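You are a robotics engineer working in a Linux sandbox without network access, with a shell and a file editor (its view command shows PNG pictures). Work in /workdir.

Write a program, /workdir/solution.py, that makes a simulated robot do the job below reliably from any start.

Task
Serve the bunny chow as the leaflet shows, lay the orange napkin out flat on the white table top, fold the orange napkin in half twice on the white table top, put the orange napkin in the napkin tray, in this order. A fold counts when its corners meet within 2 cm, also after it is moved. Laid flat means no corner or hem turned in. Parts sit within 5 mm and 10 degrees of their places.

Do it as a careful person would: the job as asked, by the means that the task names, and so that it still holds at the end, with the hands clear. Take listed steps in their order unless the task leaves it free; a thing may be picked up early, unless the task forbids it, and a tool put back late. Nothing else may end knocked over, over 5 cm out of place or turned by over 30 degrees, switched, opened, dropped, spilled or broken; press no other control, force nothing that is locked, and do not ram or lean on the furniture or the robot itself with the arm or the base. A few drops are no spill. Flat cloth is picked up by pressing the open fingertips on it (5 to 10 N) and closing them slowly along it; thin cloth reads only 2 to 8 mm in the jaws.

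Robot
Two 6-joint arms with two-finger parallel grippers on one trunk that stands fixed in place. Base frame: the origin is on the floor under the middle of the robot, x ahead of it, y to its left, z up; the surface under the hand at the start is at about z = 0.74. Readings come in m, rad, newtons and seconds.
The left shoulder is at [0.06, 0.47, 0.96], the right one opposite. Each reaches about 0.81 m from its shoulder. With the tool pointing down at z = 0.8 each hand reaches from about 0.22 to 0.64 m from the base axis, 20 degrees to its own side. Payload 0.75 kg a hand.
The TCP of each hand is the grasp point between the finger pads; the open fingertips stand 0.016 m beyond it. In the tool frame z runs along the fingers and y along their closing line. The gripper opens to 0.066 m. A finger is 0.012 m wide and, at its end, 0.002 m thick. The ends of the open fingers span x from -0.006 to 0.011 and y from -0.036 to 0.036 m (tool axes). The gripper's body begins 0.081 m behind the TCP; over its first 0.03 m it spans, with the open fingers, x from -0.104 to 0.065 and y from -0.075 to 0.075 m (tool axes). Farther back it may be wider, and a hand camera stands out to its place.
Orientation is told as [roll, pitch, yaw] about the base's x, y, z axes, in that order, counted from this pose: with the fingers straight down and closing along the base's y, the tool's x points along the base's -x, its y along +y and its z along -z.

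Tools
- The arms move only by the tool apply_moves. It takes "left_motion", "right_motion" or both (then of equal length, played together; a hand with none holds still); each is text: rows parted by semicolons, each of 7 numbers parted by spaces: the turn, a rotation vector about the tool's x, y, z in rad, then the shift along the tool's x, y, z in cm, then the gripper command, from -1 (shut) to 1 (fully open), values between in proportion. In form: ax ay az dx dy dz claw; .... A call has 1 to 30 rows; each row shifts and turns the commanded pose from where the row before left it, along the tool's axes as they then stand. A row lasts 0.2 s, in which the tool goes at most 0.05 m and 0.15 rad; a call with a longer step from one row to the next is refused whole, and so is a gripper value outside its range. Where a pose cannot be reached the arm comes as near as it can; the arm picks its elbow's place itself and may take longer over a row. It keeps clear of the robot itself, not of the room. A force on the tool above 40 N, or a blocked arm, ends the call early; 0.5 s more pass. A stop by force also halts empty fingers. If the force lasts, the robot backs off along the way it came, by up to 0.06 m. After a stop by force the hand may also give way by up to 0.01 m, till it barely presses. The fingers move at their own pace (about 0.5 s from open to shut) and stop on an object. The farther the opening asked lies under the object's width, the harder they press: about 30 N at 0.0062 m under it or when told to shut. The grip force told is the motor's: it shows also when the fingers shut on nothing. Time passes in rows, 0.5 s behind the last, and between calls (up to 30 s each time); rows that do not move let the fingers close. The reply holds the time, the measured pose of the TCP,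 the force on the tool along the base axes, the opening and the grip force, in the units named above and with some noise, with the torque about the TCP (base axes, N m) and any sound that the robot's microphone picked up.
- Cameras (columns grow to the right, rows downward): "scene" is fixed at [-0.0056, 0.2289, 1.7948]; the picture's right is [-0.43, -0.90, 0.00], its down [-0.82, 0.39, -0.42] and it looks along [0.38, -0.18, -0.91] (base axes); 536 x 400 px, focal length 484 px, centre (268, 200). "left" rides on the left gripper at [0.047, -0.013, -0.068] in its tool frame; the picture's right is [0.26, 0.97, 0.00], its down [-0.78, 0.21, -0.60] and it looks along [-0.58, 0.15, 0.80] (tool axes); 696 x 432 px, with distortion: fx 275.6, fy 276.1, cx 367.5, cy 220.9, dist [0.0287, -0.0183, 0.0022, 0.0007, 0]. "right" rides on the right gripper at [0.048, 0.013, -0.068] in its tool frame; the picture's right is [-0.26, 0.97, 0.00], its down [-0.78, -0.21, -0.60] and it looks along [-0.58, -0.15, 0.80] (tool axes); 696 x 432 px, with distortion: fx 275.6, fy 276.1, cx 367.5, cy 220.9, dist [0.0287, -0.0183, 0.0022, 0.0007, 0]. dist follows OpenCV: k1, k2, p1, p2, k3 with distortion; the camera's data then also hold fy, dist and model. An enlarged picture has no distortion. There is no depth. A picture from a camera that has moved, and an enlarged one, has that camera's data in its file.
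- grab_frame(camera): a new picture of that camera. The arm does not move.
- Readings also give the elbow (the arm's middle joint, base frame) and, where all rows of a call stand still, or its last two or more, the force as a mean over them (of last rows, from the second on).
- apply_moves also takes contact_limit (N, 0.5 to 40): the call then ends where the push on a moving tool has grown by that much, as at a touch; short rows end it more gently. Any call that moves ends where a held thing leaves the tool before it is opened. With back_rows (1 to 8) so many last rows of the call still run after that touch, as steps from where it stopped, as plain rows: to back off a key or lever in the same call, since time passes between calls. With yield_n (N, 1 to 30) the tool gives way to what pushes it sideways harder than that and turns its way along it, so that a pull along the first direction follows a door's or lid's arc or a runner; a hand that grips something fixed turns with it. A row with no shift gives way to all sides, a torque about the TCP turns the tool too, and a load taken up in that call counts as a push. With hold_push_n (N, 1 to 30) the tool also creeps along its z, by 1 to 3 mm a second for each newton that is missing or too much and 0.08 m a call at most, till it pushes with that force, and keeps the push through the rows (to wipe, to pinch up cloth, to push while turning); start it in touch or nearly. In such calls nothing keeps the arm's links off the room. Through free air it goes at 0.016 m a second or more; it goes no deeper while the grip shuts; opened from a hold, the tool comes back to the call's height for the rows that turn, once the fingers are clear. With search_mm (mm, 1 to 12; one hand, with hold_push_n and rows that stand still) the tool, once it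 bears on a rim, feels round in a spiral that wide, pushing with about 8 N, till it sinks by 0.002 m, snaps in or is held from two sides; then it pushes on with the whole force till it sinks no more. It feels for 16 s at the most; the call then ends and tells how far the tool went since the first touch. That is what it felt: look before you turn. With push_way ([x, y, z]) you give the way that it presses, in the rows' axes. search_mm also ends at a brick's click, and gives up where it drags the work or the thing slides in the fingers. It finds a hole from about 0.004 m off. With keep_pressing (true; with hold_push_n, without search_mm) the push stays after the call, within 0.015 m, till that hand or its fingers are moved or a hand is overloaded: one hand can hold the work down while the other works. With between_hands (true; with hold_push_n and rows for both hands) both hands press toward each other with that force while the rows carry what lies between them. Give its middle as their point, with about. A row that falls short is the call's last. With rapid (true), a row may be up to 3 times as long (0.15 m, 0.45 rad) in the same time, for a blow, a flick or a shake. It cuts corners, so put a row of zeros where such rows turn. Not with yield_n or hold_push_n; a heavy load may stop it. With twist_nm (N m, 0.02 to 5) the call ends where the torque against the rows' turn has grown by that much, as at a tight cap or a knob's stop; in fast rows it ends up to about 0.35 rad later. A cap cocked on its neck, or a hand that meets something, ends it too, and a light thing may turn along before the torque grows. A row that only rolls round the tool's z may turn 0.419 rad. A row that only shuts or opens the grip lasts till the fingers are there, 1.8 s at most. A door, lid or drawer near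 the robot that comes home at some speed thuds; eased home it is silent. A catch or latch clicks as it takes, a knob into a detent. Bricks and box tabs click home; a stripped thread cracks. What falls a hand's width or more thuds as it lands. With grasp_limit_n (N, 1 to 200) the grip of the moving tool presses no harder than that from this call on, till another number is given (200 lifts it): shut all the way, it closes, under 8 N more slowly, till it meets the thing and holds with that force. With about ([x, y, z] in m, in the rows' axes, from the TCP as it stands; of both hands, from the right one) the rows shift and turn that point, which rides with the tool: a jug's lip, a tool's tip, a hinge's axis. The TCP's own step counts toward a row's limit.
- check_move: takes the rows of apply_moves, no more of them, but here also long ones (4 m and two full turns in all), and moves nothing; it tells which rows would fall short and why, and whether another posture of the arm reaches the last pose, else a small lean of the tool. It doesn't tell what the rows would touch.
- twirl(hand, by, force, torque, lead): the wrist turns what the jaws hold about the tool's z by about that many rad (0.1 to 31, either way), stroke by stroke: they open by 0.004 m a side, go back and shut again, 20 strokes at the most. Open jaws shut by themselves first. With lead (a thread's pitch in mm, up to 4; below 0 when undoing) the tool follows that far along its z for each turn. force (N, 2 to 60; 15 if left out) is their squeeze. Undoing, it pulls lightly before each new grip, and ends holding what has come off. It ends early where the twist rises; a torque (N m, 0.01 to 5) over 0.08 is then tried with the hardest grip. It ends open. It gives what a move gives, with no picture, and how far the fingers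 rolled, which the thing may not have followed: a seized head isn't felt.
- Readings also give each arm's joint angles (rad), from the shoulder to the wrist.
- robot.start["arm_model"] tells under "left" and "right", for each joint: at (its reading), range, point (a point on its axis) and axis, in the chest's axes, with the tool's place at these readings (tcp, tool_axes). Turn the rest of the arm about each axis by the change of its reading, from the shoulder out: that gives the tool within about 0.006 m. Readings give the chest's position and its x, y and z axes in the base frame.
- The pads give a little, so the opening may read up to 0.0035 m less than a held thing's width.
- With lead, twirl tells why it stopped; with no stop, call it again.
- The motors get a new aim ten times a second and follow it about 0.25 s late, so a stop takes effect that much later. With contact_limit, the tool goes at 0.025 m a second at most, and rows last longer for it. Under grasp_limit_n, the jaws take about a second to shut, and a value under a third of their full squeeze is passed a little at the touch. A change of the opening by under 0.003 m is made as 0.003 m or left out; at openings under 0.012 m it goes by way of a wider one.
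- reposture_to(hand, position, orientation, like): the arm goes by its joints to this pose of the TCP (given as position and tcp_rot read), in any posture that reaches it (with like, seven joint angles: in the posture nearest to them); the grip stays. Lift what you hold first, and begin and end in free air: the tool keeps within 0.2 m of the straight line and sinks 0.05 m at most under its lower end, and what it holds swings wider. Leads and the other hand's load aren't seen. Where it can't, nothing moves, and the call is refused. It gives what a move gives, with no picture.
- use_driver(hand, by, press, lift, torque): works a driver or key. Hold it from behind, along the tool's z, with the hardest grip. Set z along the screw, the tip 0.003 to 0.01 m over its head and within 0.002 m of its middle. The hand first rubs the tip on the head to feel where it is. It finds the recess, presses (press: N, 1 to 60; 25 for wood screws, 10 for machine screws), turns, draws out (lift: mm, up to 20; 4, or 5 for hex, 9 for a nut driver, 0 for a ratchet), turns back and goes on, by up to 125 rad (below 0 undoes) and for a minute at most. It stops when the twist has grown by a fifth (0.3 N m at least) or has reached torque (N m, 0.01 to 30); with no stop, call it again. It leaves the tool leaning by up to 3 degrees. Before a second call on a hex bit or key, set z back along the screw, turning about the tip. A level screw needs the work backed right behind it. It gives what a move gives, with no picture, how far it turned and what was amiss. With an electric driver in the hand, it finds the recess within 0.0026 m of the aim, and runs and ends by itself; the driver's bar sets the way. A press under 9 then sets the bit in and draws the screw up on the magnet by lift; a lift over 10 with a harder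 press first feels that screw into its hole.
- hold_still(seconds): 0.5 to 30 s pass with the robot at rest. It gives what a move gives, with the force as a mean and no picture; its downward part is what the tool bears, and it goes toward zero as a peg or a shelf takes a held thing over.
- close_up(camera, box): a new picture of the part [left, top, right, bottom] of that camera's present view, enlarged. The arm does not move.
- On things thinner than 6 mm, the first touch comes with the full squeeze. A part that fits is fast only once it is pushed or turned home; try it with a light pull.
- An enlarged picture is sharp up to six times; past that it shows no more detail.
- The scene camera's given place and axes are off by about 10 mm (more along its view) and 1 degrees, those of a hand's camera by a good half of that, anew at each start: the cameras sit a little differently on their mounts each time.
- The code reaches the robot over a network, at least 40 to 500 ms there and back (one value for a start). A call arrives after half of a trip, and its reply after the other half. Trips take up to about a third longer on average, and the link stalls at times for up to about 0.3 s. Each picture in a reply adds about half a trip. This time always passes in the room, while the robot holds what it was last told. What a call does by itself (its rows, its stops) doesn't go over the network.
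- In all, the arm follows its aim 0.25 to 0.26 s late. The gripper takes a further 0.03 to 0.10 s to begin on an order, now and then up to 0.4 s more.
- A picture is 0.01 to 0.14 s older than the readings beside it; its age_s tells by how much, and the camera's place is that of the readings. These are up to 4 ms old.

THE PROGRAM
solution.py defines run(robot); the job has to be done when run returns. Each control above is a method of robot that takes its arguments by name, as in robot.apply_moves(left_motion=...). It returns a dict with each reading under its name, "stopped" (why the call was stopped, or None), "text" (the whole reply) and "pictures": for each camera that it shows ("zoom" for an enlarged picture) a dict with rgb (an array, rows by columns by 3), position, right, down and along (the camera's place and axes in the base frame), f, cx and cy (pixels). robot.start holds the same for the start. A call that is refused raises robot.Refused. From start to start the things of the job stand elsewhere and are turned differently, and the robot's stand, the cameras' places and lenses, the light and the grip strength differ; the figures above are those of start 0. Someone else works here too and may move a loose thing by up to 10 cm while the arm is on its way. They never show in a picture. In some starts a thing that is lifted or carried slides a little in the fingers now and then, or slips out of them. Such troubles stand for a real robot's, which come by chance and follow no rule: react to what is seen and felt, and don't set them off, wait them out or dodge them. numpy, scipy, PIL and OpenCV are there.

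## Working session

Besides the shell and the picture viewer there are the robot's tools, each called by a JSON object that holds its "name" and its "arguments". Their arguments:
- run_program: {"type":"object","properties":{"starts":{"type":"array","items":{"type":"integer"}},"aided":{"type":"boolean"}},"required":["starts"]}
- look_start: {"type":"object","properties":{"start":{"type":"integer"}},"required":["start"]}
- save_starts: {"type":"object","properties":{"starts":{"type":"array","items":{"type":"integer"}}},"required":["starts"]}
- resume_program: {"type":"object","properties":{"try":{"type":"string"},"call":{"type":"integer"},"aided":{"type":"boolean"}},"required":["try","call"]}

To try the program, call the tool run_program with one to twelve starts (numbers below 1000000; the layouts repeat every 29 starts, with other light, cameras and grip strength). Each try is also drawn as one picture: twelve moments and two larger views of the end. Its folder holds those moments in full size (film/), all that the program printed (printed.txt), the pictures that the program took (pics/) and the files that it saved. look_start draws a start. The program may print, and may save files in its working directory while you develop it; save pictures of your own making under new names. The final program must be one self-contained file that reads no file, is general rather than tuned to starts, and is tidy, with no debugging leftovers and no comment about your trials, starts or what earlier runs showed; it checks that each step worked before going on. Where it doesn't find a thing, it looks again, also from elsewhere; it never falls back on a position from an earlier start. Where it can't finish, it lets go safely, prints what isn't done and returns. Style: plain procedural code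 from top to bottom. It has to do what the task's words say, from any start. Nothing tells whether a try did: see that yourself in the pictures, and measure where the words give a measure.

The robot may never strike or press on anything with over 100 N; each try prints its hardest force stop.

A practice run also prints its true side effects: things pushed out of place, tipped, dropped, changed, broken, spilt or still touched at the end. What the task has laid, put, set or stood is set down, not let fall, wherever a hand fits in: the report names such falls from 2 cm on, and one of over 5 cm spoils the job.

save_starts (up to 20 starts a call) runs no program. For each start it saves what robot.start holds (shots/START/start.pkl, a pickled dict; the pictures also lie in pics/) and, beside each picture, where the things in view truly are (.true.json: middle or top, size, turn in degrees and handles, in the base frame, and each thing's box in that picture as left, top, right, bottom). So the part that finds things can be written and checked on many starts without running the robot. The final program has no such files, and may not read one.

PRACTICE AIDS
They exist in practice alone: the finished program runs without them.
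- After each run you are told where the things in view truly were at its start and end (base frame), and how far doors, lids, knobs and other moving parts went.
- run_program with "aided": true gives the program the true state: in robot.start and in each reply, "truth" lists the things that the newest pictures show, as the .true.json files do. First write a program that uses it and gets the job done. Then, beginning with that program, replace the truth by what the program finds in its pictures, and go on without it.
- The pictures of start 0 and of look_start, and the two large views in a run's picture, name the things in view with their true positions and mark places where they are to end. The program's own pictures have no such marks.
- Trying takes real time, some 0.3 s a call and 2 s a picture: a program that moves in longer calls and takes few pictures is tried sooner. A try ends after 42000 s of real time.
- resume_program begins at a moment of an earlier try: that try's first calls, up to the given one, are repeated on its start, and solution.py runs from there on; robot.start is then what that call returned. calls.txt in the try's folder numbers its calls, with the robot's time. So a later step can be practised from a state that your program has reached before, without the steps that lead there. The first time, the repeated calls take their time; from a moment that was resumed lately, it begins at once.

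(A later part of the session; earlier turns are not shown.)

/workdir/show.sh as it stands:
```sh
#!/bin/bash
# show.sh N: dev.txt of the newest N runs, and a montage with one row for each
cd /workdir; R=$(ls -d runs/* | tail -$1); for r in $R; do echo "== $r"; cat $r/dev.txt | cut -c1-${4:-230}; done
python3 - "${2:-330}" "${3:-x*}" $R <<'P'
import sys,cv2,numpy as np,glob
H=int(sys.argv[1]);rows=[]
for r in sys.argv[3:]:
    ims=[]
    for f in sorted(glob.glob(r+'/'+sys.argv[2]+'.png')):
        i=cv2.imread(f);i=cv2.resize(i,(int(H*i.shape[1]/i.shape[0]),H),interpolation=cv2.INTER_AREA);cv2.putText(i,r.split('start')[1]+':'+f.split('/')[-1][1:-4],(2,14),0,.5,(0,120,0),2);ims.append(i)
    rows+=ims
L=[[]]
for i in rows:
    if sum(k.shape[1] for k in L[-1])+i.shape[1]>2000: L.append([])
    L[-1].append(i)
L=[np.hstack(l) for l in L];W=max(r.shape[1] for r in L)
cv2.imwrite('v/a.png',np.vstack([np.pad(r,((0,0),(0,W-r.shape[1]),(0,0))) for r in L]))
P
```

{"name": "resume_program", "arguments": {"try": "152_start42", "call": 375, "aided": true}}

```text
start 42: the program ran to its end; ended at 727 s after 67 calls; force stops 0; side effects: none; picture: runs/153_start42/film.png
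truly, at the start (base frame, m): serving board middle [0.319, -0.219, 0.748], turned -88.0 degrees; curry-filled loaf middle [0.512, -0.316, 0.77], turned -111.0 degrees; bread plug middle [0.318, -0.527, 0.752], turned -5.0 degrees; sambal spoon middle [0.523, -0.102, 0.746], turned -70.0 degrees; carrot sambal dish middle [0.562, -0.445, 0.756], turned 80.0 degrees; chutney dish middle [0.366, -0.397, 0.756], turned -163.0 degrees; raita dish middle [0.291, -0.387, 0.756], turned 123.0 degrees; orange napkin middle [0.392, 0.056, 0.756], its own corners [[0.351, 0.074, 0.74], [0.337, 0.007, 0.755], [0.47, -0.067, 0.741], [0.454, 0.163, 0.743]], 35% lying open; white table top top [0.506, -0.01, 0.74], turned -90.0 degrees; tray top [0.331, 0.303, 0.745], turned -92.0 degrees; napkin tray middle [0.331, 0.303, 0.754], turned -92.0 degrees; leaflet middle [0.692, -0.094, 0.873], turned -95.0 degrees
truly, at the end (base frame, m): serving board middle [0.319, -0.303, 0.748], turned -87.0 degrees; curry-filled loaf middle [0.316, -0.24, 0.779], turned 93.0 degrees; bread plug middle [0.315, -0.239, 0.812], turned 92.0 degrees; sambal spoon middle [0.267, -0.347, 0.755], turned -86.0 degrees; carrot sambal dish middle [0.369, -0.312, 0.765], turned -10.0 degrees; chutney dish middle [0.373, -0.375, 0.765], turned 138.0 degrees; raita dish middle [0.317, -0.346, 0.765], turned 50.0 degrees; orange napkin middle [0.41, -0.059, 0.747], its own corners [[0.463, -0.13, 0.742], [0.452, -0.142, 0.741], [0.425, -0.171, 0.744], [0.471, -0.124, 0.744]], 28% lying open; white table top top [0.506, -0.01, 0.74], turned -90.0 degrees; tray top [0.331, 0.303, 0.745], turned -92.0 degrees; leaflet middle [0.692, -0.094, 0.873], turned -95.0 degrees; napkin tray middle [0.331, 0.303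, 0.754], turned -92.0 degrees
```

```bash
cd /workdir && ./show.sh 1 300
```

```text
== runs/153_start42
FOLD 2 1>2: -1,-1,-1 0>2: -296,3,-1 3>2: -294,4,1 | z 2 top 7 max 296
   middle left ahead 0 taken 4 hem 2 score 0.58
   middle right ahead 0 taken 2 hem 3 score 0.67
   touch [-1  0  2] 7N 63 [0 0 3] 7N 63 loose [36, 38]   gathered 2: 18,-4 1: 18,-5 3: -9,3 0: -9,3 top 19
   free 2: 16,-4 1: 16,-5 3: -11,8 0: -11,9 top 20
checkpoint arch call 389 time 666.2
   cost [array([0.0829]), array([0.])]
   middle left ahead -5 taken 26 hem -3 score 0.39
   middle right ahead 0 taken 28 hem 3 score 0.42
   in [-0.1  0.5  0.9] [-2.8 -1.5 -1.4]
   inserted 2: 15,-4 1: 15,-5 3: -12,8 0: -11,8 top 23
 gap [(0.0, 26), (0.0024, 15)] 0 [13, 12]
   clamped 2: 8,-3 1: 14,-7 3: -8,7 0: -12,6 top 30
   cost [0, 2]
   hang 1>2: -7,-10,4 0>2: 26,-18,20 3>2: 20,-16,21 | z 58 top 189 max 37
   low [8, 13] [0.0, 0.0024] 1>2: -30,-28,-3 0>2: -40,-40,-2 3>2: -49,-45,0 | z 4 top 34 max 66
   off 1>2: -28,-28,-3 0>2: -39,-40,-2 3>2: -47,-46,0 | z 4 top 28 max 66
L4 share 0.268 [0.42 0.49 0.33 0.89] [-25. -14.   3.  39.] 463,-130,2 452,-142,1 425,-171,4 471,-124,4 open 0.28 top 28 d01,12,23,30,02,13 [16, 40, 66, 10, 56, 26]
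F2 max 66 rel -6,-8,-2 -13,-23,-3 -30,-59,0 c3 [ 471. -124.    4.] open 0.28 top 28
```

View /workdir/v/a.png

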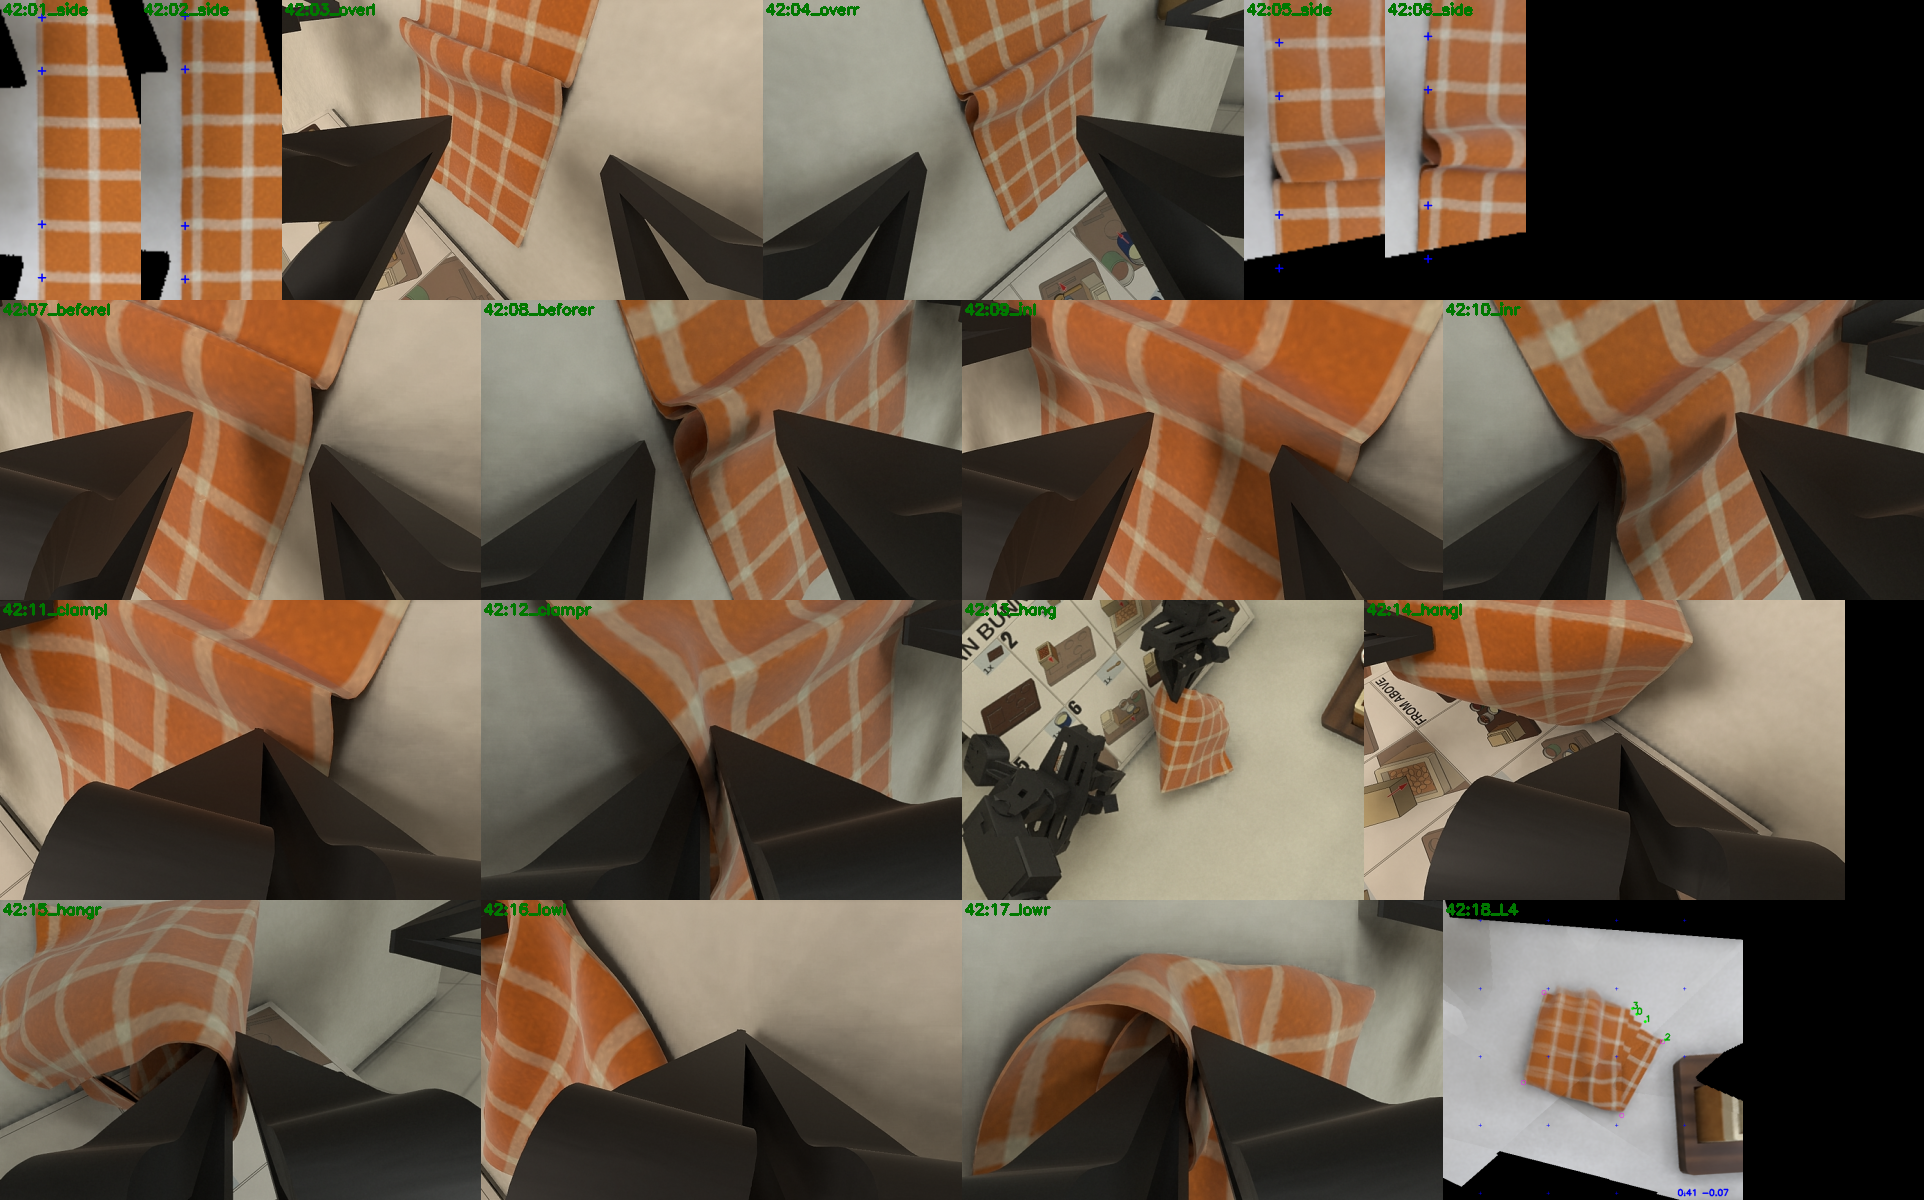

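```bash
cd /workdir && python3 - <<'EOF'
import cv2,numpy as np,glob
fs=[glob.glob('runs/153_start42/x%02d*'%n)[0] for n in (8,10,15,17)]
ims=[cv2.resize(cv2.imread(f),(900,560),interpolation=cv2.INTER_CUBIC) for f in fs]
ims=[(255*(i/230.).clip(0,1)**.6).astype(np.uint8) for i in ims]
cv2.imwrite('v/a.png',np.vstack([np.hstack(ims[:2]),np.hstack(ims[2:])]))
EOF
```

```text
(no output)
```

View /workdir/v/a.png

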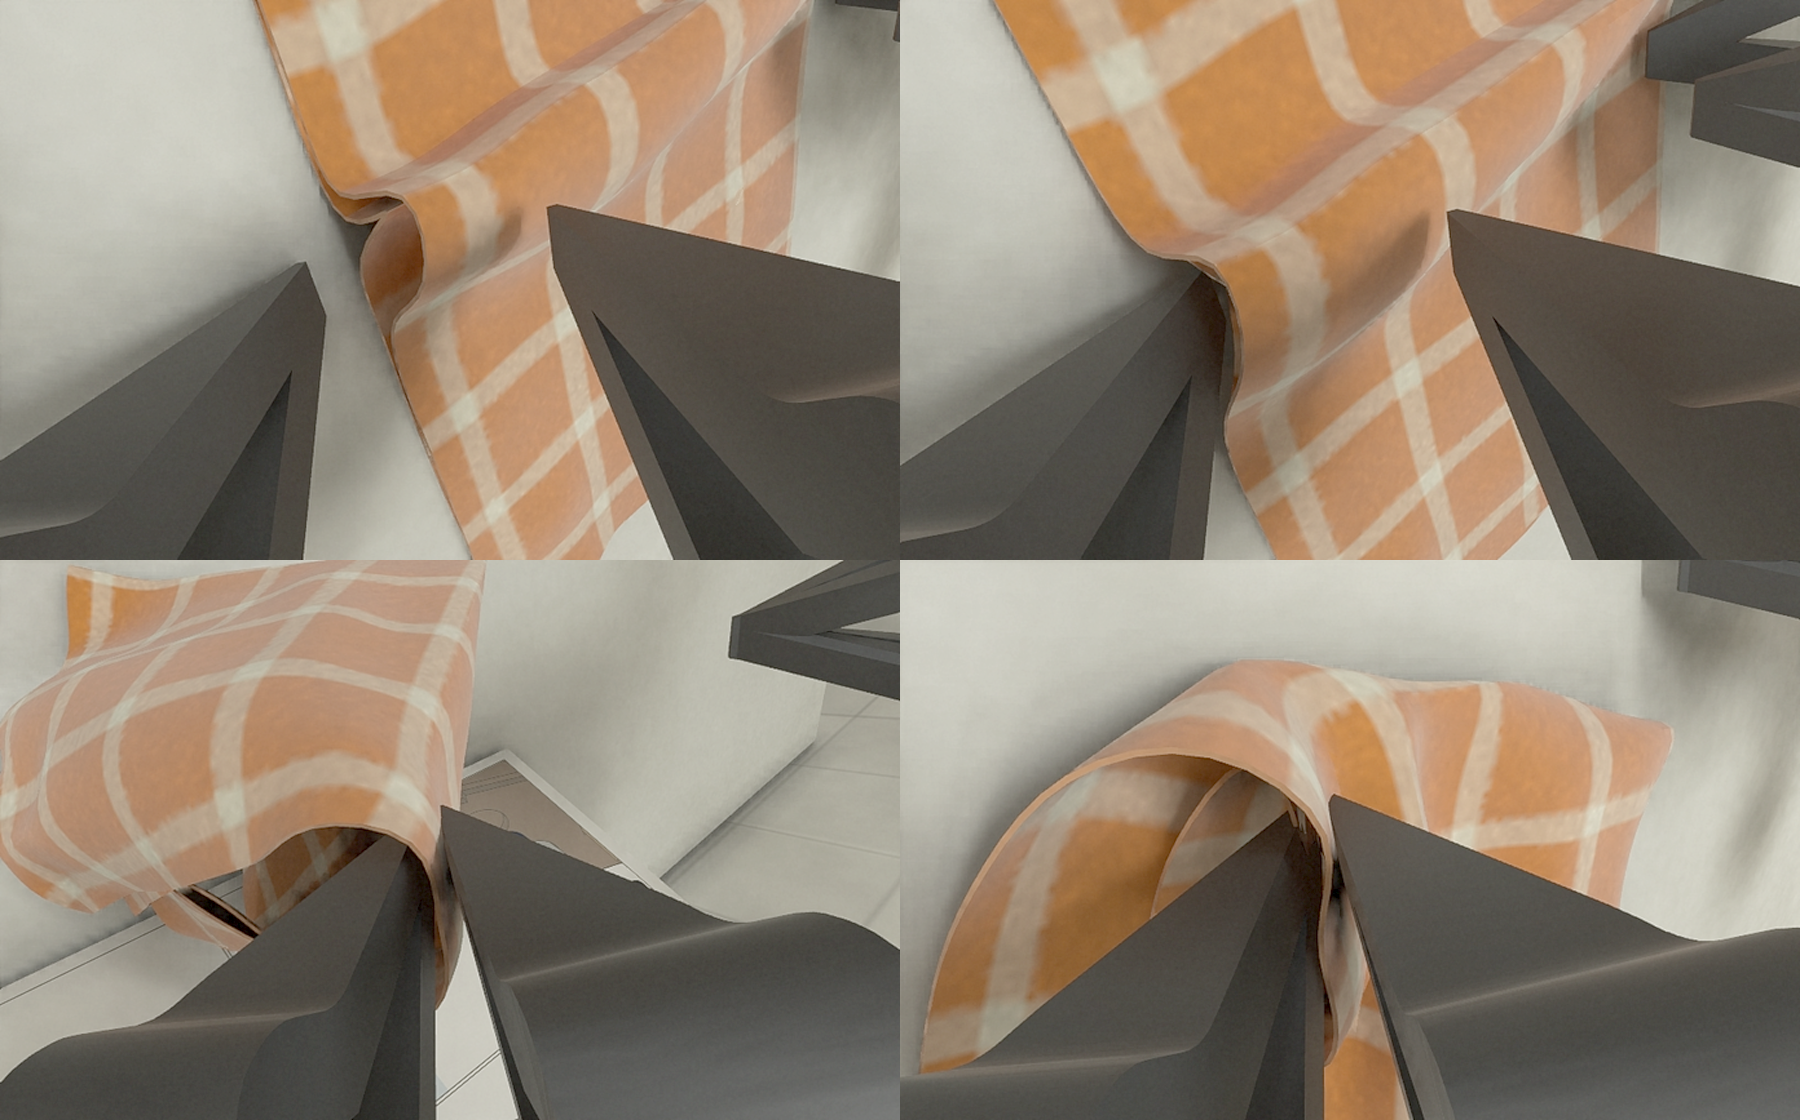

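```bash
cd /workdir && for r in 144 145 146 147; do echo == $r; cut -c1-170 runs/${r}_*/dev.txt | head -14; done; cat e50.py | head -50
```

```text
== 144
('one', 0.054)
FOLD 2 1>2: -6,7,0 0>2: -300,3,0 3>2: -297,7,0 | z 1 top 7 max 300
   middle left ahead 0 taken 0 hem 4 score 0.41
   touch [0 1 2] 6N 54   [391] stop: row 7 (left hand): the held thing left the tool; the comman []
 loose [12]   gathered 1>2: -1,6,0 0>2: -259,3,0 3>2: -251,5,1 | z 1 top 40 max 259
 gap [(0.0022, 4)] 0 [3]
   pinched 1>2: 4,3,-1 0>2: -244,-13,-1 3>2: -237,-10,0 | z 2 top 42 max 249
   cost 1000.3010331817594
   hang 1>2: 112,-66,-23 0>2: -102,3,-23 3>2: -56,-49,-19 | z 24 top 155 max 225
   [397] stop:  [('left ', '(row 15: joint 6 at its end (1 is at the shoulder); short by 0.012 m and ')]
   low [16] [0.002] 1>2: 132,-92,-3 0>2: -74,9,-3 3>2: -24,-35,-2 | z 4 top 45 max 229
   off 1>2: 132,-92,-3 0>2: -74,10,-3 3>2: -25,-34,-2 | z 4 top 48 max 230
F2 max 230 rel 50,-42,-1 -159,54,-1 -24,-34,2 c3 [485.   3.   2.] open 0.28 top 48
checkpoint f2 call 400 time 635.4
== 145
('one', 0.054)
FOLD 2 1>2: -8,7,0 0>2: -302,-7,0 3>2: -295,3,0 | z 1 top 15 max 302
   middle left ahead -2 taken 2 hem -2 score 0.50
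   touch [0 0 2] 6N 54 loose [12]   gathered 1>2: -5,7,0 0>2: -276,-4,0 3>2: -262,7,0 | z 1 top 34 max 276
 gap [(0.0032, 9)] 0 [2]
   pinched 1>2: -6,7,0 0>2: -277,-9,0 3>2: -261,2,0 | z 1 top 33 max 277
   cost 1000.3010331817594
   hang 1>2: 83,-95,-11 0>2: -153,19,-11 3>2: -30,14,-4 | z 12 top 143 max 263
   [395] stop:  [('left ', '(row 15: joint 6 at its end (1 is at the shoulder); short by 0.012 m and ')]
   low [4] [0.002] 1>2: 51,-85,0 0>2: -176,12,0 3>2: -75,40,1 | z 1 top 41 max 246
   off 1>2: 51,-85,0 0>2: -178,13,0 3>2: -77,41,1 | z 1 top 43 max 249
F2 max 249 rel 102,22,-1 -119,134,-1 -74,45,-1 c3 [475. -24.   2.] open 0.27 top 43
checkpoint f2 call 398 time 633.6
L4 share 0.254 [0.   0.88 0.7  0.55] [-58.  -6.  58.  60.] 574,10,1 340,94,1 396,12,1 475,-24,2 open 0.27 top 43 d01,12,23,30,02,13 [249, 99, 87, 105, 178, 179]
== 146
(0.06, 0.034, 0.03, 0.007)
FOLD 2 1>2: -6,7,0 0>2: -300,3,0 3>2: -297,7,0 | z 1 top 7 max 300

   start moved 2: 0,0 1: 0,0 3: 0,0 0: 0,0 top 7 gap [66.0, 66.0] z [74, 77]   middle left ahead -1 taken 0 hem 2 score 0.52
   middle right ahead -1 taken 0 hem 4 score 0.61
   touch [0 0 3] 7N 60 [1 1 3] 7N 60 loose [32, 32]
   gathered moved 2: 19,-5 1: 19,-3 3: -9,5 0: -8,4 top 23 gap [31.8, 32.0] z [3, 3]
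   off moved 2: 11,-6 1: 11,-5 3: -18,-6 0: -17,-7 top 25 gap [34.5, 34.8] z [11, 9]
   astride moved 2: 8,-3 1: 7,-2 3: -10,-11 0: -9,-12 top 18 gap [29.5, 29.7] z [5, 5] gap [(0.003, 4), (0.0045, 4)] 2 [6, 4]

   pinched moved 2: 14,14 1: 9,16 3: -20,-9 0: -19,-11 top 21 gap [3.0, 4.5] z [6, 4]
   cost [203, 203] [0.42 0.06 0.74 0.   0.17 1.61] [ 0.42 -0.05  0.74  0.    0.17 -1.53]
   hang 1>2: -9,-3,-7 0>2: -15,11,-4 3>2: -15,7,-3 | z 18 top 171 max 19
   low [8, 4] [0.002, 0.0047] 1>2: -10,-3,0 0>2: -9,16,0 3>2: -8,15,1 | z 1 top 19 max 19
== 147
(0.06, 0.034, 0.03, 0.007)
FOLD 2 1>2: -8,7,0 0>2: -302,-7,0 3>2: -295,3,0 | z 1 top 15 max 302

   start moved 2: 0,0 1: 0,0 3: 0,0 0: 0,0 top 15 gap [65.8, 66.0] z [75, 77]   middle left ahead -2 taken 2 hem -1 score 0.56
   middle right ahead 0 taken 0 hem 4 score 0.65
   touch [ 2 -1  3] 7N 58 [1 1 3] 7N 60 loose [32, 32]
   gathered moved 2: 19,-3 1: 20,-3 3: -9,2 0: -8,0 top 22 gap [31.8, 32.5] z [3, 3]
   off moved 2: 14,-5 1: 15,-5 3: -15,-2 0: -13,-3 top 23 gap [34.5, 32.5] z [11, 7]
   astride moved 2: 21,-13 1: 21,-13 3: -10,-1 0: -10,-1 top 27 gap [30.5, 29.5] z [5, 5] gap [(0.002, 33), (0.002, 7)] 0 [5, 5]

   pinched moved 2: 42,-21 1: 41,-18 3: -12,17 0: -5,21 top 30 gap [2.0, 2.0] z [5, 5]
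   cost [203, 203] [0.42 0.06 0.74 0.   0.17 1.62] [ 0.42 -0.05  0.74  0.    0.17 -1.52]
   hang 1>2: -12,-35,-20 0>2: -19,-63,-21 3>2: -41,1,0 | z 22 top 187 max 71
   low [4, 4] [0.0022, 0.002] 1>2: -31,-59,12 0>2: -34,-92,3 3>2: -18,-18,-5 | z 6 top 32 max 98
def ends(tag):
    """corners in the frame of the grips' line: ahead, left"""
    n=truth('orange napkin');C=np.array(n['own_corners']);d,lf,P=_DEV['stack'];o=[P[0][1],P[0][0],P[2][0],P[1][0]]
    if 'C0' not in _DEV: _DEV['C0']=C
    D=(C-_DEV['C0'])*1e3
    print('\n  ',tag,'moved',' '.join('%d: %d,%d'%(i,round(-D[i,:2]@d),round(-D[i,:2]@lf)) for i in o),'top',round(n['top_z']*1e3-740),'gap',[round(gap(h)*1e3,1) for h in HANDS],'z',[round((where(h)[2]-TABLE)*1e3) for h in HANDS],end='')

def take_middle(sides, layers):
    hover(ridge_grips(sides, layers)); _DEV.pop('C0',None); ends('start')
    for span, rest in V['two']:
        sides = {hand: middle_of_side(hand, sides[hand], JOB["offsets"][layers - 1]) for hand in HANDS}
        grips = ridge_grips(sides, layers)
        gather(grips, {hand: min(span - sides[hand][3], .066) for hand in HANDS}, rest)
        ends('gathered'); zoom('g','left',.06); zoom('g','right',.06)
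        if rest < .02: break
        glide({hand: raised(backed(grips[hand], 0.06), .025) for hand in HANDS}, pace=0.015)
        ends('off')
    held = shut(HANDS)
    ends('pinched'); zoom('p','left',.06); zoom('p','right',.06); print()
    return grips
def run(robot):
    k = RUN() - 148
    resume(robot,['135','122'][k%2],'turned');lax();JOB['offsets']=[-.0045,.0045]
    V['two'] = [[(.06,.034),(.086,.013)]][0]; print(V['two'])
    LAYING[:2,1] -= .015; LAYING[2:,0] -= .02
    try:
        fold(JOB['Q'],2)
        rel('F2');checkpoint('f2')
    finally: dump()
```

```bash
cd /workdir && ls && wc -l src/*.py && cat build.sh && cat src/p8_fold.py
```

```text
D0.pkl
D15.pkl
D17.pkl
D8.pkl
__pycache__
bak1
build.sh
cal.py
cams4.pkl
costs.py
dev_hooks.py
dv.py
e1.py
e10.py
e11.py
e12.py
e13.py
e14.py
e15.py
e16.py
e17.py
e18.py
e19.py
e2.py
e20.py
e21.py
e22.py
e23.py
e24.py
e25.py
e26.py
e27.py
e28.py
e29.py
e3.py
e30.py
e31.py
e32.py
e33.py
e34.py
e35.py
e36.py
e37.py
e38.py
e39.py
e4.py
e40.py
e41.py
e42.py
e43.py
e44.py
e45.py
e46.py
e47.py
e48.py
e49.py
e5.py
e50.py
e51.py
e52.py
e53.py
e6.py
e7.py
e8.py
e9.py
ex.py
ex_cloth.py
lay.py
lib.py
lv.py
m.sh
mg.py
mont.py
mt.py
off.py
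pics
runs
shots
show.sh
sm.py
solution.py
src
src_bak_0100
src_bak_0300
src_bak_1850
src_bak_2140
src_bak_2320
src_old_1206
start0
stops.py
stripes.py
t1.py
t10.py
t11.py
t12.py
t13.py
t14.py
t15.py
t16.py
t17.py
t18.py
t19.py
t2.py
t20.py
t21.py
t22.py
t23.py
t24.py
t25.py
t26.py
t27.py
t28.py
t3.py
t30.py
t31.py
t32.py
t33.py
t34.py
t4.py
t40.py
t41.py
t42.py
t43.py
t44.py
t45.py
t46.py
t4b.py
t5.py
t56.py
t6.py
t7.py
t8.py
t9.py
undef.py
v
xl.py
   294 src/p1_arms.py
   448 src/p2_sight.py
   165 src/p3_survey.py
   125 src/p4_room.py
   457 src/p5_serve.py
    73 src/p6_board.py
   321 src/p7_napkin.py
   249 src/p8_fold.py
    74 src/p9_run.py
  2206 total
#!/bin/bash
# build.sh [experiment files]: concatenates the sources into solution.py; with none, the final program
cd /workdir
if [ -n "$1" ]; then cat src/p*.py dev_hooks.py "$@" > solution.py; else cat src/p*.py | grep -v '#D$' > solution.py; fi
cat src/p*.py | grep -v '#D$' > lib.py; python3 -m py_compile solution.py lib.py


# ---------------------------------------------------------------- folding

# The napkin is pinched along its middle and lifted, so that its halves hang together; then it is laid down, crease first.
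# The way down: how far the fingertips have gone on, their height, and the hand's tilt.
LAYING = np.array([(0.0, 0.162, 0.15), (0.015, 0.135, 0.2), (0.06, 0.115, 0.3), (0.11, 0.075, 0.45), (0.15, 0.03, 0.6), (0.18, 0.012, 0.65)])
ENTERING = np.array([(-0.132, 0.03, 0.4), (-0.118, 0.065, 0.35), (-0.08, 0.08, 0.35), (0.0, 0.062, 0.45), (0.04, 0.042, 0.55), (0.062, 0.026, 0.6)])
LEAVING = np.array([(0.016, 0.02, -0.08), (0.018, 0.06, -0.35)])
TRAY_LEVEL = 0.011
# The woven stripes: their spacing, and how far the first two lie from the narrow and from the wide margin's hem.
STRIPE = 0.0339
MARGINS = (0.007, 0.016, 0.041, 0.05)
# For one layer and for two, the stages in which a ridge is gathered: the length of cloth between the fingers, and the opening that remains.
RIDGES = {1: ((0.044, 0.013),), 2: ((0.06, 0.034), (0.086, 0.013))}
V = dict(cycles=3, force=7.0, lean2=0.17, tilt2=0.48, insets1=(0.018, 0.018), insets2=(0.016, 0.018), regrip=(0.034, 0.5, 0.008))


def tipped(pose, forward, angle):
    """This pose, with the hand leaning over in this direction."""
    angles = Rotation.from_matrix(spin(angle * np.r_[-forward[1], forward[0], 0.0]) @ attitude(pose) @ DOWN).as_euler("xyz")
    return np.r_[pose[:3], pose[3:] + wrap(angles - pose[3:])]


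def route_of(grip, forward, steps):
    """The poses of a hand that goes from this grip through these steps of [ahead, height, tilt]."""
    return np.array([tipped(grip + np.r_[ahead * forward, height, 0, 0, 0], forward, tilt) for ahead, height, tilt in steps])


def route_cost(hand, route, skip=()):
    return awkwardness(hand, np.array(route), np.full(len(route), 0.024), ["heap", *skip]).sum()


def stripe_offsets(views):
    """How far the middle of the spread napkin lies from its middle stripe, ahead and to the left: it is towards the wider margin."""
    corners, offsets = spread_corners(views)[:, :2], []
    paleness = [np.where(view["free"], -view["hue"][..., 1], np.nan) for view in views]
    for sides in ([[0, 3], [1, 2]], [[0, 1], [3, 2]]):
        hems = np.linspace(corners[sides][:, 0], corners[sides][:, 1], 60)
        hems = JOB["cloth"][length(hems[..., None, :] - JOB["cloth"]).argmin(-1)]
        inward = unit(hems[:, ::-1] - hems)
        pale = [np.nanmean(from_above(views, paleness, at_height(hems + inset * inward, TABLE + 0.002)), 0) for inset in MARGINS]
        wide = (pale[1] + pale[3] - pale[0] - pale[2]) @ [1, -1]
        print('   stripes', (pale[1] + pale[3] - pale[0] - pale[2]).round(2), end='')  #D
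        offsets.append(np.sign(wide) * (MARGINS[1] - MARGINS[0]) / 2)
    return offsets


def middle_of_side(hand, side, offset):
    """Look at a side of the napkin, given as [x, y, direction], with this hand's own camera.  Gives it anew,
    at the hem beside the cloth's middle, and the length of cloth that a ridge has already taken up there."""
    view = look(hand)
    along, inward = np.arange(-0.095, 0.0955, 0.001), np.arange(-0.025, 0.065, 0.001)
    points = at_height(laid(combinations(along, -SIDE[hand] * inward), side), TABLE + 0.002).reshape(len(along), -1, 3)
    like, flanks = from_above([view], [likeness(view, "cloth")], points), np.abs(np.abs(along) - 0.03) < 0.012
    if np.isnan(like[flanks]).all(0).any():
        return np.r_[side[:3], 0.0]
    hem = inward[0] + 0.001 * (1 - np.nanmean(like[flanks], 0)).sum()
    paleness = np.where(like > 0.5, from_above([view], [-view["hue"][..., 1]], points), np.nan)[:, (inward > hem + 0.006) & (inward < hem + 0.036)]
    paleness = ndimage.gaussian_filter1d(np.nan_to_num(paleness - np.nanmean(paleness)).mean(1), 2.0)
    guesses = combinations(np.arange(-0.02, 0.0205, 0.001), np.arange(0.0, 0.032, 0.002))
    stripes = guesses[:, :1] - offset + STRIPE * np.arange(-2, 3) - guesses[:, 1:] / 2 * np.sign(np.arange(-2, 3))
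    scores = np.interp(stripes, along, paleness) @ [0.5, 1, 0.7, 1, 0.5] - 10 * np.abs(guesses[:, 0])
    ahead, taken = guesses[scores.argmax()]
    print('   middle', hand, 'ahead %.0f taken %.0f hem %.0f score %.2f' % (ahead * 1e3, taken * 1e3, hem * 1e3, scores.max())); sidemap(view, points, stripes[scores.argmax()], hem)  #D
    return np.r_[laid([ahead, -SIDE[hand] * hem], side), side[2], taken]


def lay_down(routes, forward):
    """Draw the hanging napkin down along these routes, let go of its crease and slip the fingers off it."""
    glide({hand: route[:2] for hand, route in routes.items()}, pace=0.015)
    stack('   hang'); snap('hang', at=np.mean([where(h)[:3] for h in routes], 0) - [0, 0, .07], rad=.2)  #D
    glide({hand: route[2:4] for hand, route in routes.items()}, pace=0.015)
    glide({hand: route[4:] for hand, route in routes.items()}, pace=0.012)
    stack('   low %s %s' % ([round((where(h)[2] - TABLE) * 1e3) for h in routes], [gap(h) for h in routes]))  #D
    set_opening(routes, 0.02, 2)
    glide({hand: route_of(route[-1], forward, LEAVING) for hand, route in routes.items()}, pace=0.012)
    for hand in routes:
        renew_aim(hand)
    stack('   off')  #D
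    JOB["cloth"] = np.mean([route[-1, :2] for route in routes.values()], 0) - 0.055 * forward + circle(0.1)


def ridge_pose(hand, point, yaw, layers):
    """A hand, leaning outward, with its fingers closing along this direction.  Over the narrow strip its long side is turned outward."""
    facing, lean = (1, -0.15) if layers == 1 else (-1, V['lean2'])
    return unwound(hand, [*point, TABLE, 0.0, lean, yaw - facing * SIDE[hand] * np.pi / 2])


def ridge_grips(sides, layers):
    """The poses in which the hands pinch a ridge that runs between the middles of these sides."""
    yaw, insets = heading(sides["left"][:2] - sides["right"][:2]) - np.pi / 2, V['insets%d' % layers]
    return {hand: ridge_pose(hand, laid([0.0, -SIDE[hand] * inset], sides[hand]), yaw, layers) for hand, inset in zip(HANDS, insets)}


def take_middle(sides, layers):
    """Pinch the napkin at the middles of these sides.  Gives the grips, or None."""
    hover(ridge_grips(sides, layers))
    ends('start')  #D
    for stage, (span, rest) in enumerate(RIDGES[layers]):
        if stage:
            glide({hand: raised(backed(grips[hand], 0.06), 0.025) for hand in HANDS}, pace=0.015)
        sides = {hand: middle_of_side(hand, sides[hand], JOB["offsets"][layers - 1]) for hand in HANDS}
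        grips = ridge_grips(sides, layers)
        gather(grips, {hand: np.clip(span - sides[hand][3], rest, OPENING) for hand in HANDS}, rest)
        ends('gathered')  #D
    held = shut(HANDS)
    ends('pinched'); JOB['tag'] = 'pinch%d' % layers; [look(h) for h in HANDS]; JOB['tag'] = None  #D
    if held:
        return grips
    smooth_down(grips)
    return None


def fold(corners, layers):
    """Both hands take the middles of the napkin's sides, lift it, and lay it down towards the robot."""
    sides = {hand: np.r_[(near + far) / 2, heading(far - near)] for hand, (near, far) in zip(HANDS, corners[[[1, 0], [2, 3]], :2])}
    stack('FOLD %d' % layers, -way(sides['left'][2]))  #D
    grips, routes = take_middle(sides, layers), {}
    if grips is None:
        return False
    span = length(grips["left"][:2] - grips["right"][:2])
    hang = np.array([np.clip(JOB["spot"][0] + 0.15, 0.515, 0.53), np.clip(corners[:, 1].mean(), -0.02, JOB["spot"][1])])
    steps = LAYING * ([1, 1, 1] if layers == 1 else [0.88, 0.9, V['tilt2']])
    for hand in HANDS:
        over = ridge_pose(hand, hang + [0.0, SIDE[hand] * span / 2], 0.0, layers)
        routes[hand] = np.vstack([raised(grips[hand], steps[0, 1]), route_of(over, way(np.pi), steps)])
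    print('   cost', [round(route_cost(h, [grips[h], *routes[h]])) for h in routes], *[g.round(2) for g in grips.values()])  #D
    lay_down(routes, way(np.pi))
    return True


def turn_strip():
    """Turn the once folded napkin a quarter round on the table, its crease to the left, with a fingertip of each hand."""
    start, end = cloth_box(), np.r_[JOB["spot"][0], min(JOB["spot"][1], 0.0), -np.pi / 2]
    places = np.linspace(start, end, 7)
    slide([{hand: cloth_pose(hand, laid([0.0, SIDE[hand] * 0.12], place), 0.0, place[2] + np.pi / 2)[0] for hand in HANDS} for place in places])
    JOB["cloth"] = end[:2] + circle(0.1)


def lies_in_layers(layers):
    """Look at the napkin.  Gives its corners if it lies as a clean rectangle of so many layers, else None."""
    views = see_napkin()
    if views is None:
        return None
    corners = spread_corners(views)
    sides = np.sort(length(corners[:, :2] - np.roll(corners[:, :2], 1, 0)))
    excess = sides - NAPKIN / np.repeat([min(layers, 2), max(layers / 2, 1)], 2)
    nap('L%d share %.3f %s %s' % (layers, cloth_share(), corners[:, 3].round(2), (excess * 1e3).round())); topmap('L%d' % layers, views, cloth_box()[:2], marks=corners[:, :2])  #D
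    return corners if excess.min() > -0.03 and excess.max() < 0.016 and 0.88 < layers * cloth_share() < 1.08 else None


def carry_route(crease, across):
    """The grip on the middle of a crease, given as [x, y, the way out], and the route from there into the tray."""
    opening, tilt, inset = V['regrip']
    grip = unwound("left", [*laid([-inset, 0.0], crease), TABLE, 0.0, 0.0, crease[2] + across])
    entry = crease[2] + wrap(PLACE["tray"][2] - crease[2], np.pi / 2)
    route = route_of(np.r_[PLACE["tray"][:2], grip[2:5], grip[5] + entry - crease[2]], way(entry), ENTERING)
    route[:2, :2] += np.outer([1.0, 0.7], grip[:2] - route[0, :2])
    return np.vstack([raised(tipped(grip, way(crease[2]), tilt), opening / 2 * np.sin(tilt)), route])


def plan_entry(start):
    """Where the napkin that lies here is to lie beside the tray, and how the hand is turned against its crease."""
    plans = []
    for entry, across in combinations(PLACE["tray"][2] + np.arange(4) * np.pi / 2, [-np.pi / 2, np.pi / 2]):
        place = np.r_[PLACE["tray"][:2] - 0.205 * way(entry), start[2] + wrap(entry - start[2])]
        route = carry_route(np.r_[laid([0.074, 0.0], place), entry], across)
        cost = route_cost("left", route, ["tray"]) + 100 * (np.abs(route[:, 5] - bearing("left", route)).max() > 2.8)
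        cost += 100 * (laid(rounded(0.074, 0.074, 0.0), place)[:, 0].min() < JOB["edge"] + 0.01) + 100 * (np.sin(entry) < 0.25)
        plans.append((cost + 20 * length(place[:2] - start[:2]), place, across))
    print('   carry costs', [round(p[0]) for p in plans], PLACE['tray'])  #D
    return min(plans, key=lambda plan: plan[0])[1:]


def slide_folded(start, end):
    """Under the left hand's open fingertips, turn the folded napkin and slide it to this place."""
    turned = np.r_[start[:2] - max(own_frame(end, start[:2])[0], 0.0) * way(end[2]), end[2]]
    places = np.vstack([np.linspace(start, turned, 5), np.linspace(turned, end, int(length(end[:2] - turned[:2]) / 0.04) + 2)[1:]])
    plans = []
    for twist, aside in combinations(np.arange(4) * np.pi / 2, [0.0, -0.025]):
        poses = [cloth_pose("left", laid([-0.005, aside], place), 0.004, place[2] + twist, OPENING) for place in places]
        wound = np.abs(np.diff([pose[5] for pose, _ in poses])).max() > 1.5
        plans.append((sum(cost for _, cost in poses) + 1000 * wound - 40 * aside, [{"left": pose} for pose, _ in poses]))
    print('   slide costs', [round(p[0]) for p in plans], start, end)  #D
    slide(min(plans, key=lambda plan: plan[0])[1], OPENING)
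    JOB["cloth"] = end[:2] + circle(0.07)


def see_crease(facing):
    """Look at the folded napkin.  Gives the middle of the edge that faces about this way as [x, y, the way out], or None."""
    views = see_napkin()
    if views is None:
        return None
    box = cloth_box()
    box[2] = facing + wrap(box[2] - facing, np.pi / 2)
    ahead, aside = own_frame(box, JOB["cloth"]).T
    middle = (aside[ahead > 0.03].min() + aside[ahead > 0.03].max()) / 2
    rel('BESIDE'); topmap('beside', views, box[:2], .16)  #D
    return np.r_[laid([ahead[np.abs(aside - middle) < 0.02].max(), middle], box), box[2]]


def see_in_tray():
    """Look into the tray.  Gives the outline of the napkin there, or None."""
    views = [look_at("left", PLACE["tray"][:2] + [ahead, 0.0], 0.33) for ahead in (0.02, -0.06)]
    measure(views[1], "tray", 0.0)
    points = at_height(grid(PLACE["tray"][:2] - 0.18, PLACE["tray"][:2] + 0.18, 0.002), TABLE + TRAY_LEVEL)
    JOB["cloth"] = largest_piece(np.nan_to_num(from_above(views, [likeness(view, "cloth on wood") for view in views], points)) > 0.5, points)
    topmap('tray', views, PLACE['tray'], .16, marks=[] if JOB['cloth'] is None else JOB['cloth'][::15]); rel('TRAY')  #D
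    return JOB["cloth"]


def square_in_tray():
    """Slide the napkin under two fingertips until it lies within the tray's rim.  True once it is seen to."""
    for tries_left in (3, 2, 1, 0):
        if see_in_tray() is None:
            return False
        box, reach = cloth_box(), np.abs(own_frame(PLACE["tray"], JOB["cloth"])).max()
        print('   in tray', own_frame(PLACE['tray'], box[:2]).round(3), np.degrees(wrap(PLACE["tray"][2] - box[2], np.pi / 2)).round(), reach.round(3))  #D
        if reach < 0.092 or not tries_left:
            return reach < 0.1
        start = np.r_[at_height(box, TABLE + TRAY_LEVEL), 0.0, 0.0, 0.0]
        end = np.r_[at_height(PLACE["tray"], TABLE + TRAY_LEVEL), 0.0, 0.0, wrap(PLACE["tray"][2] - box[2], np.pi / 2)]
        slide([{"left": pose} for pose in np.linspace(start, end, 3)], OPENING)


def put_in_tray():
    """Slide the folded napkin to the tray's side, take it by its last crease and draw it in over the rim."""
    hand = "left"
    measure(look_at(hand, PLACE["tray"], 0.3), "tray", 0.14)
    start = cloth_box() + [0.0, 0.0, np.pi]
    place, across = plan_entry(start)
    slide_folded(start, place)
    crease = see_crease(place[2])
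    if crease is None:
        return False
    checkpoint('beside')  #D
    grip, *route = carry_route(crease, across)
    hover({hand: grip})
    glide({hand: raised(grip, 0.04)}, pace=0.015, opening=V['regrip'][0])
    lower({hand: grip}, [0.022, 0.01, 0.003])
    press([hand], 3.0, 0.006)
    stack('   astride'); snap('astride', 'left')  #D
    if not shut([hand]):
        smooth_down({hand: grip})
        return False
    stack('   gripped'); snap('gripped', 'left')  #D
    lay_down({hand: np.array(route)}, way(place[2]))
    return square_in_tray()
```

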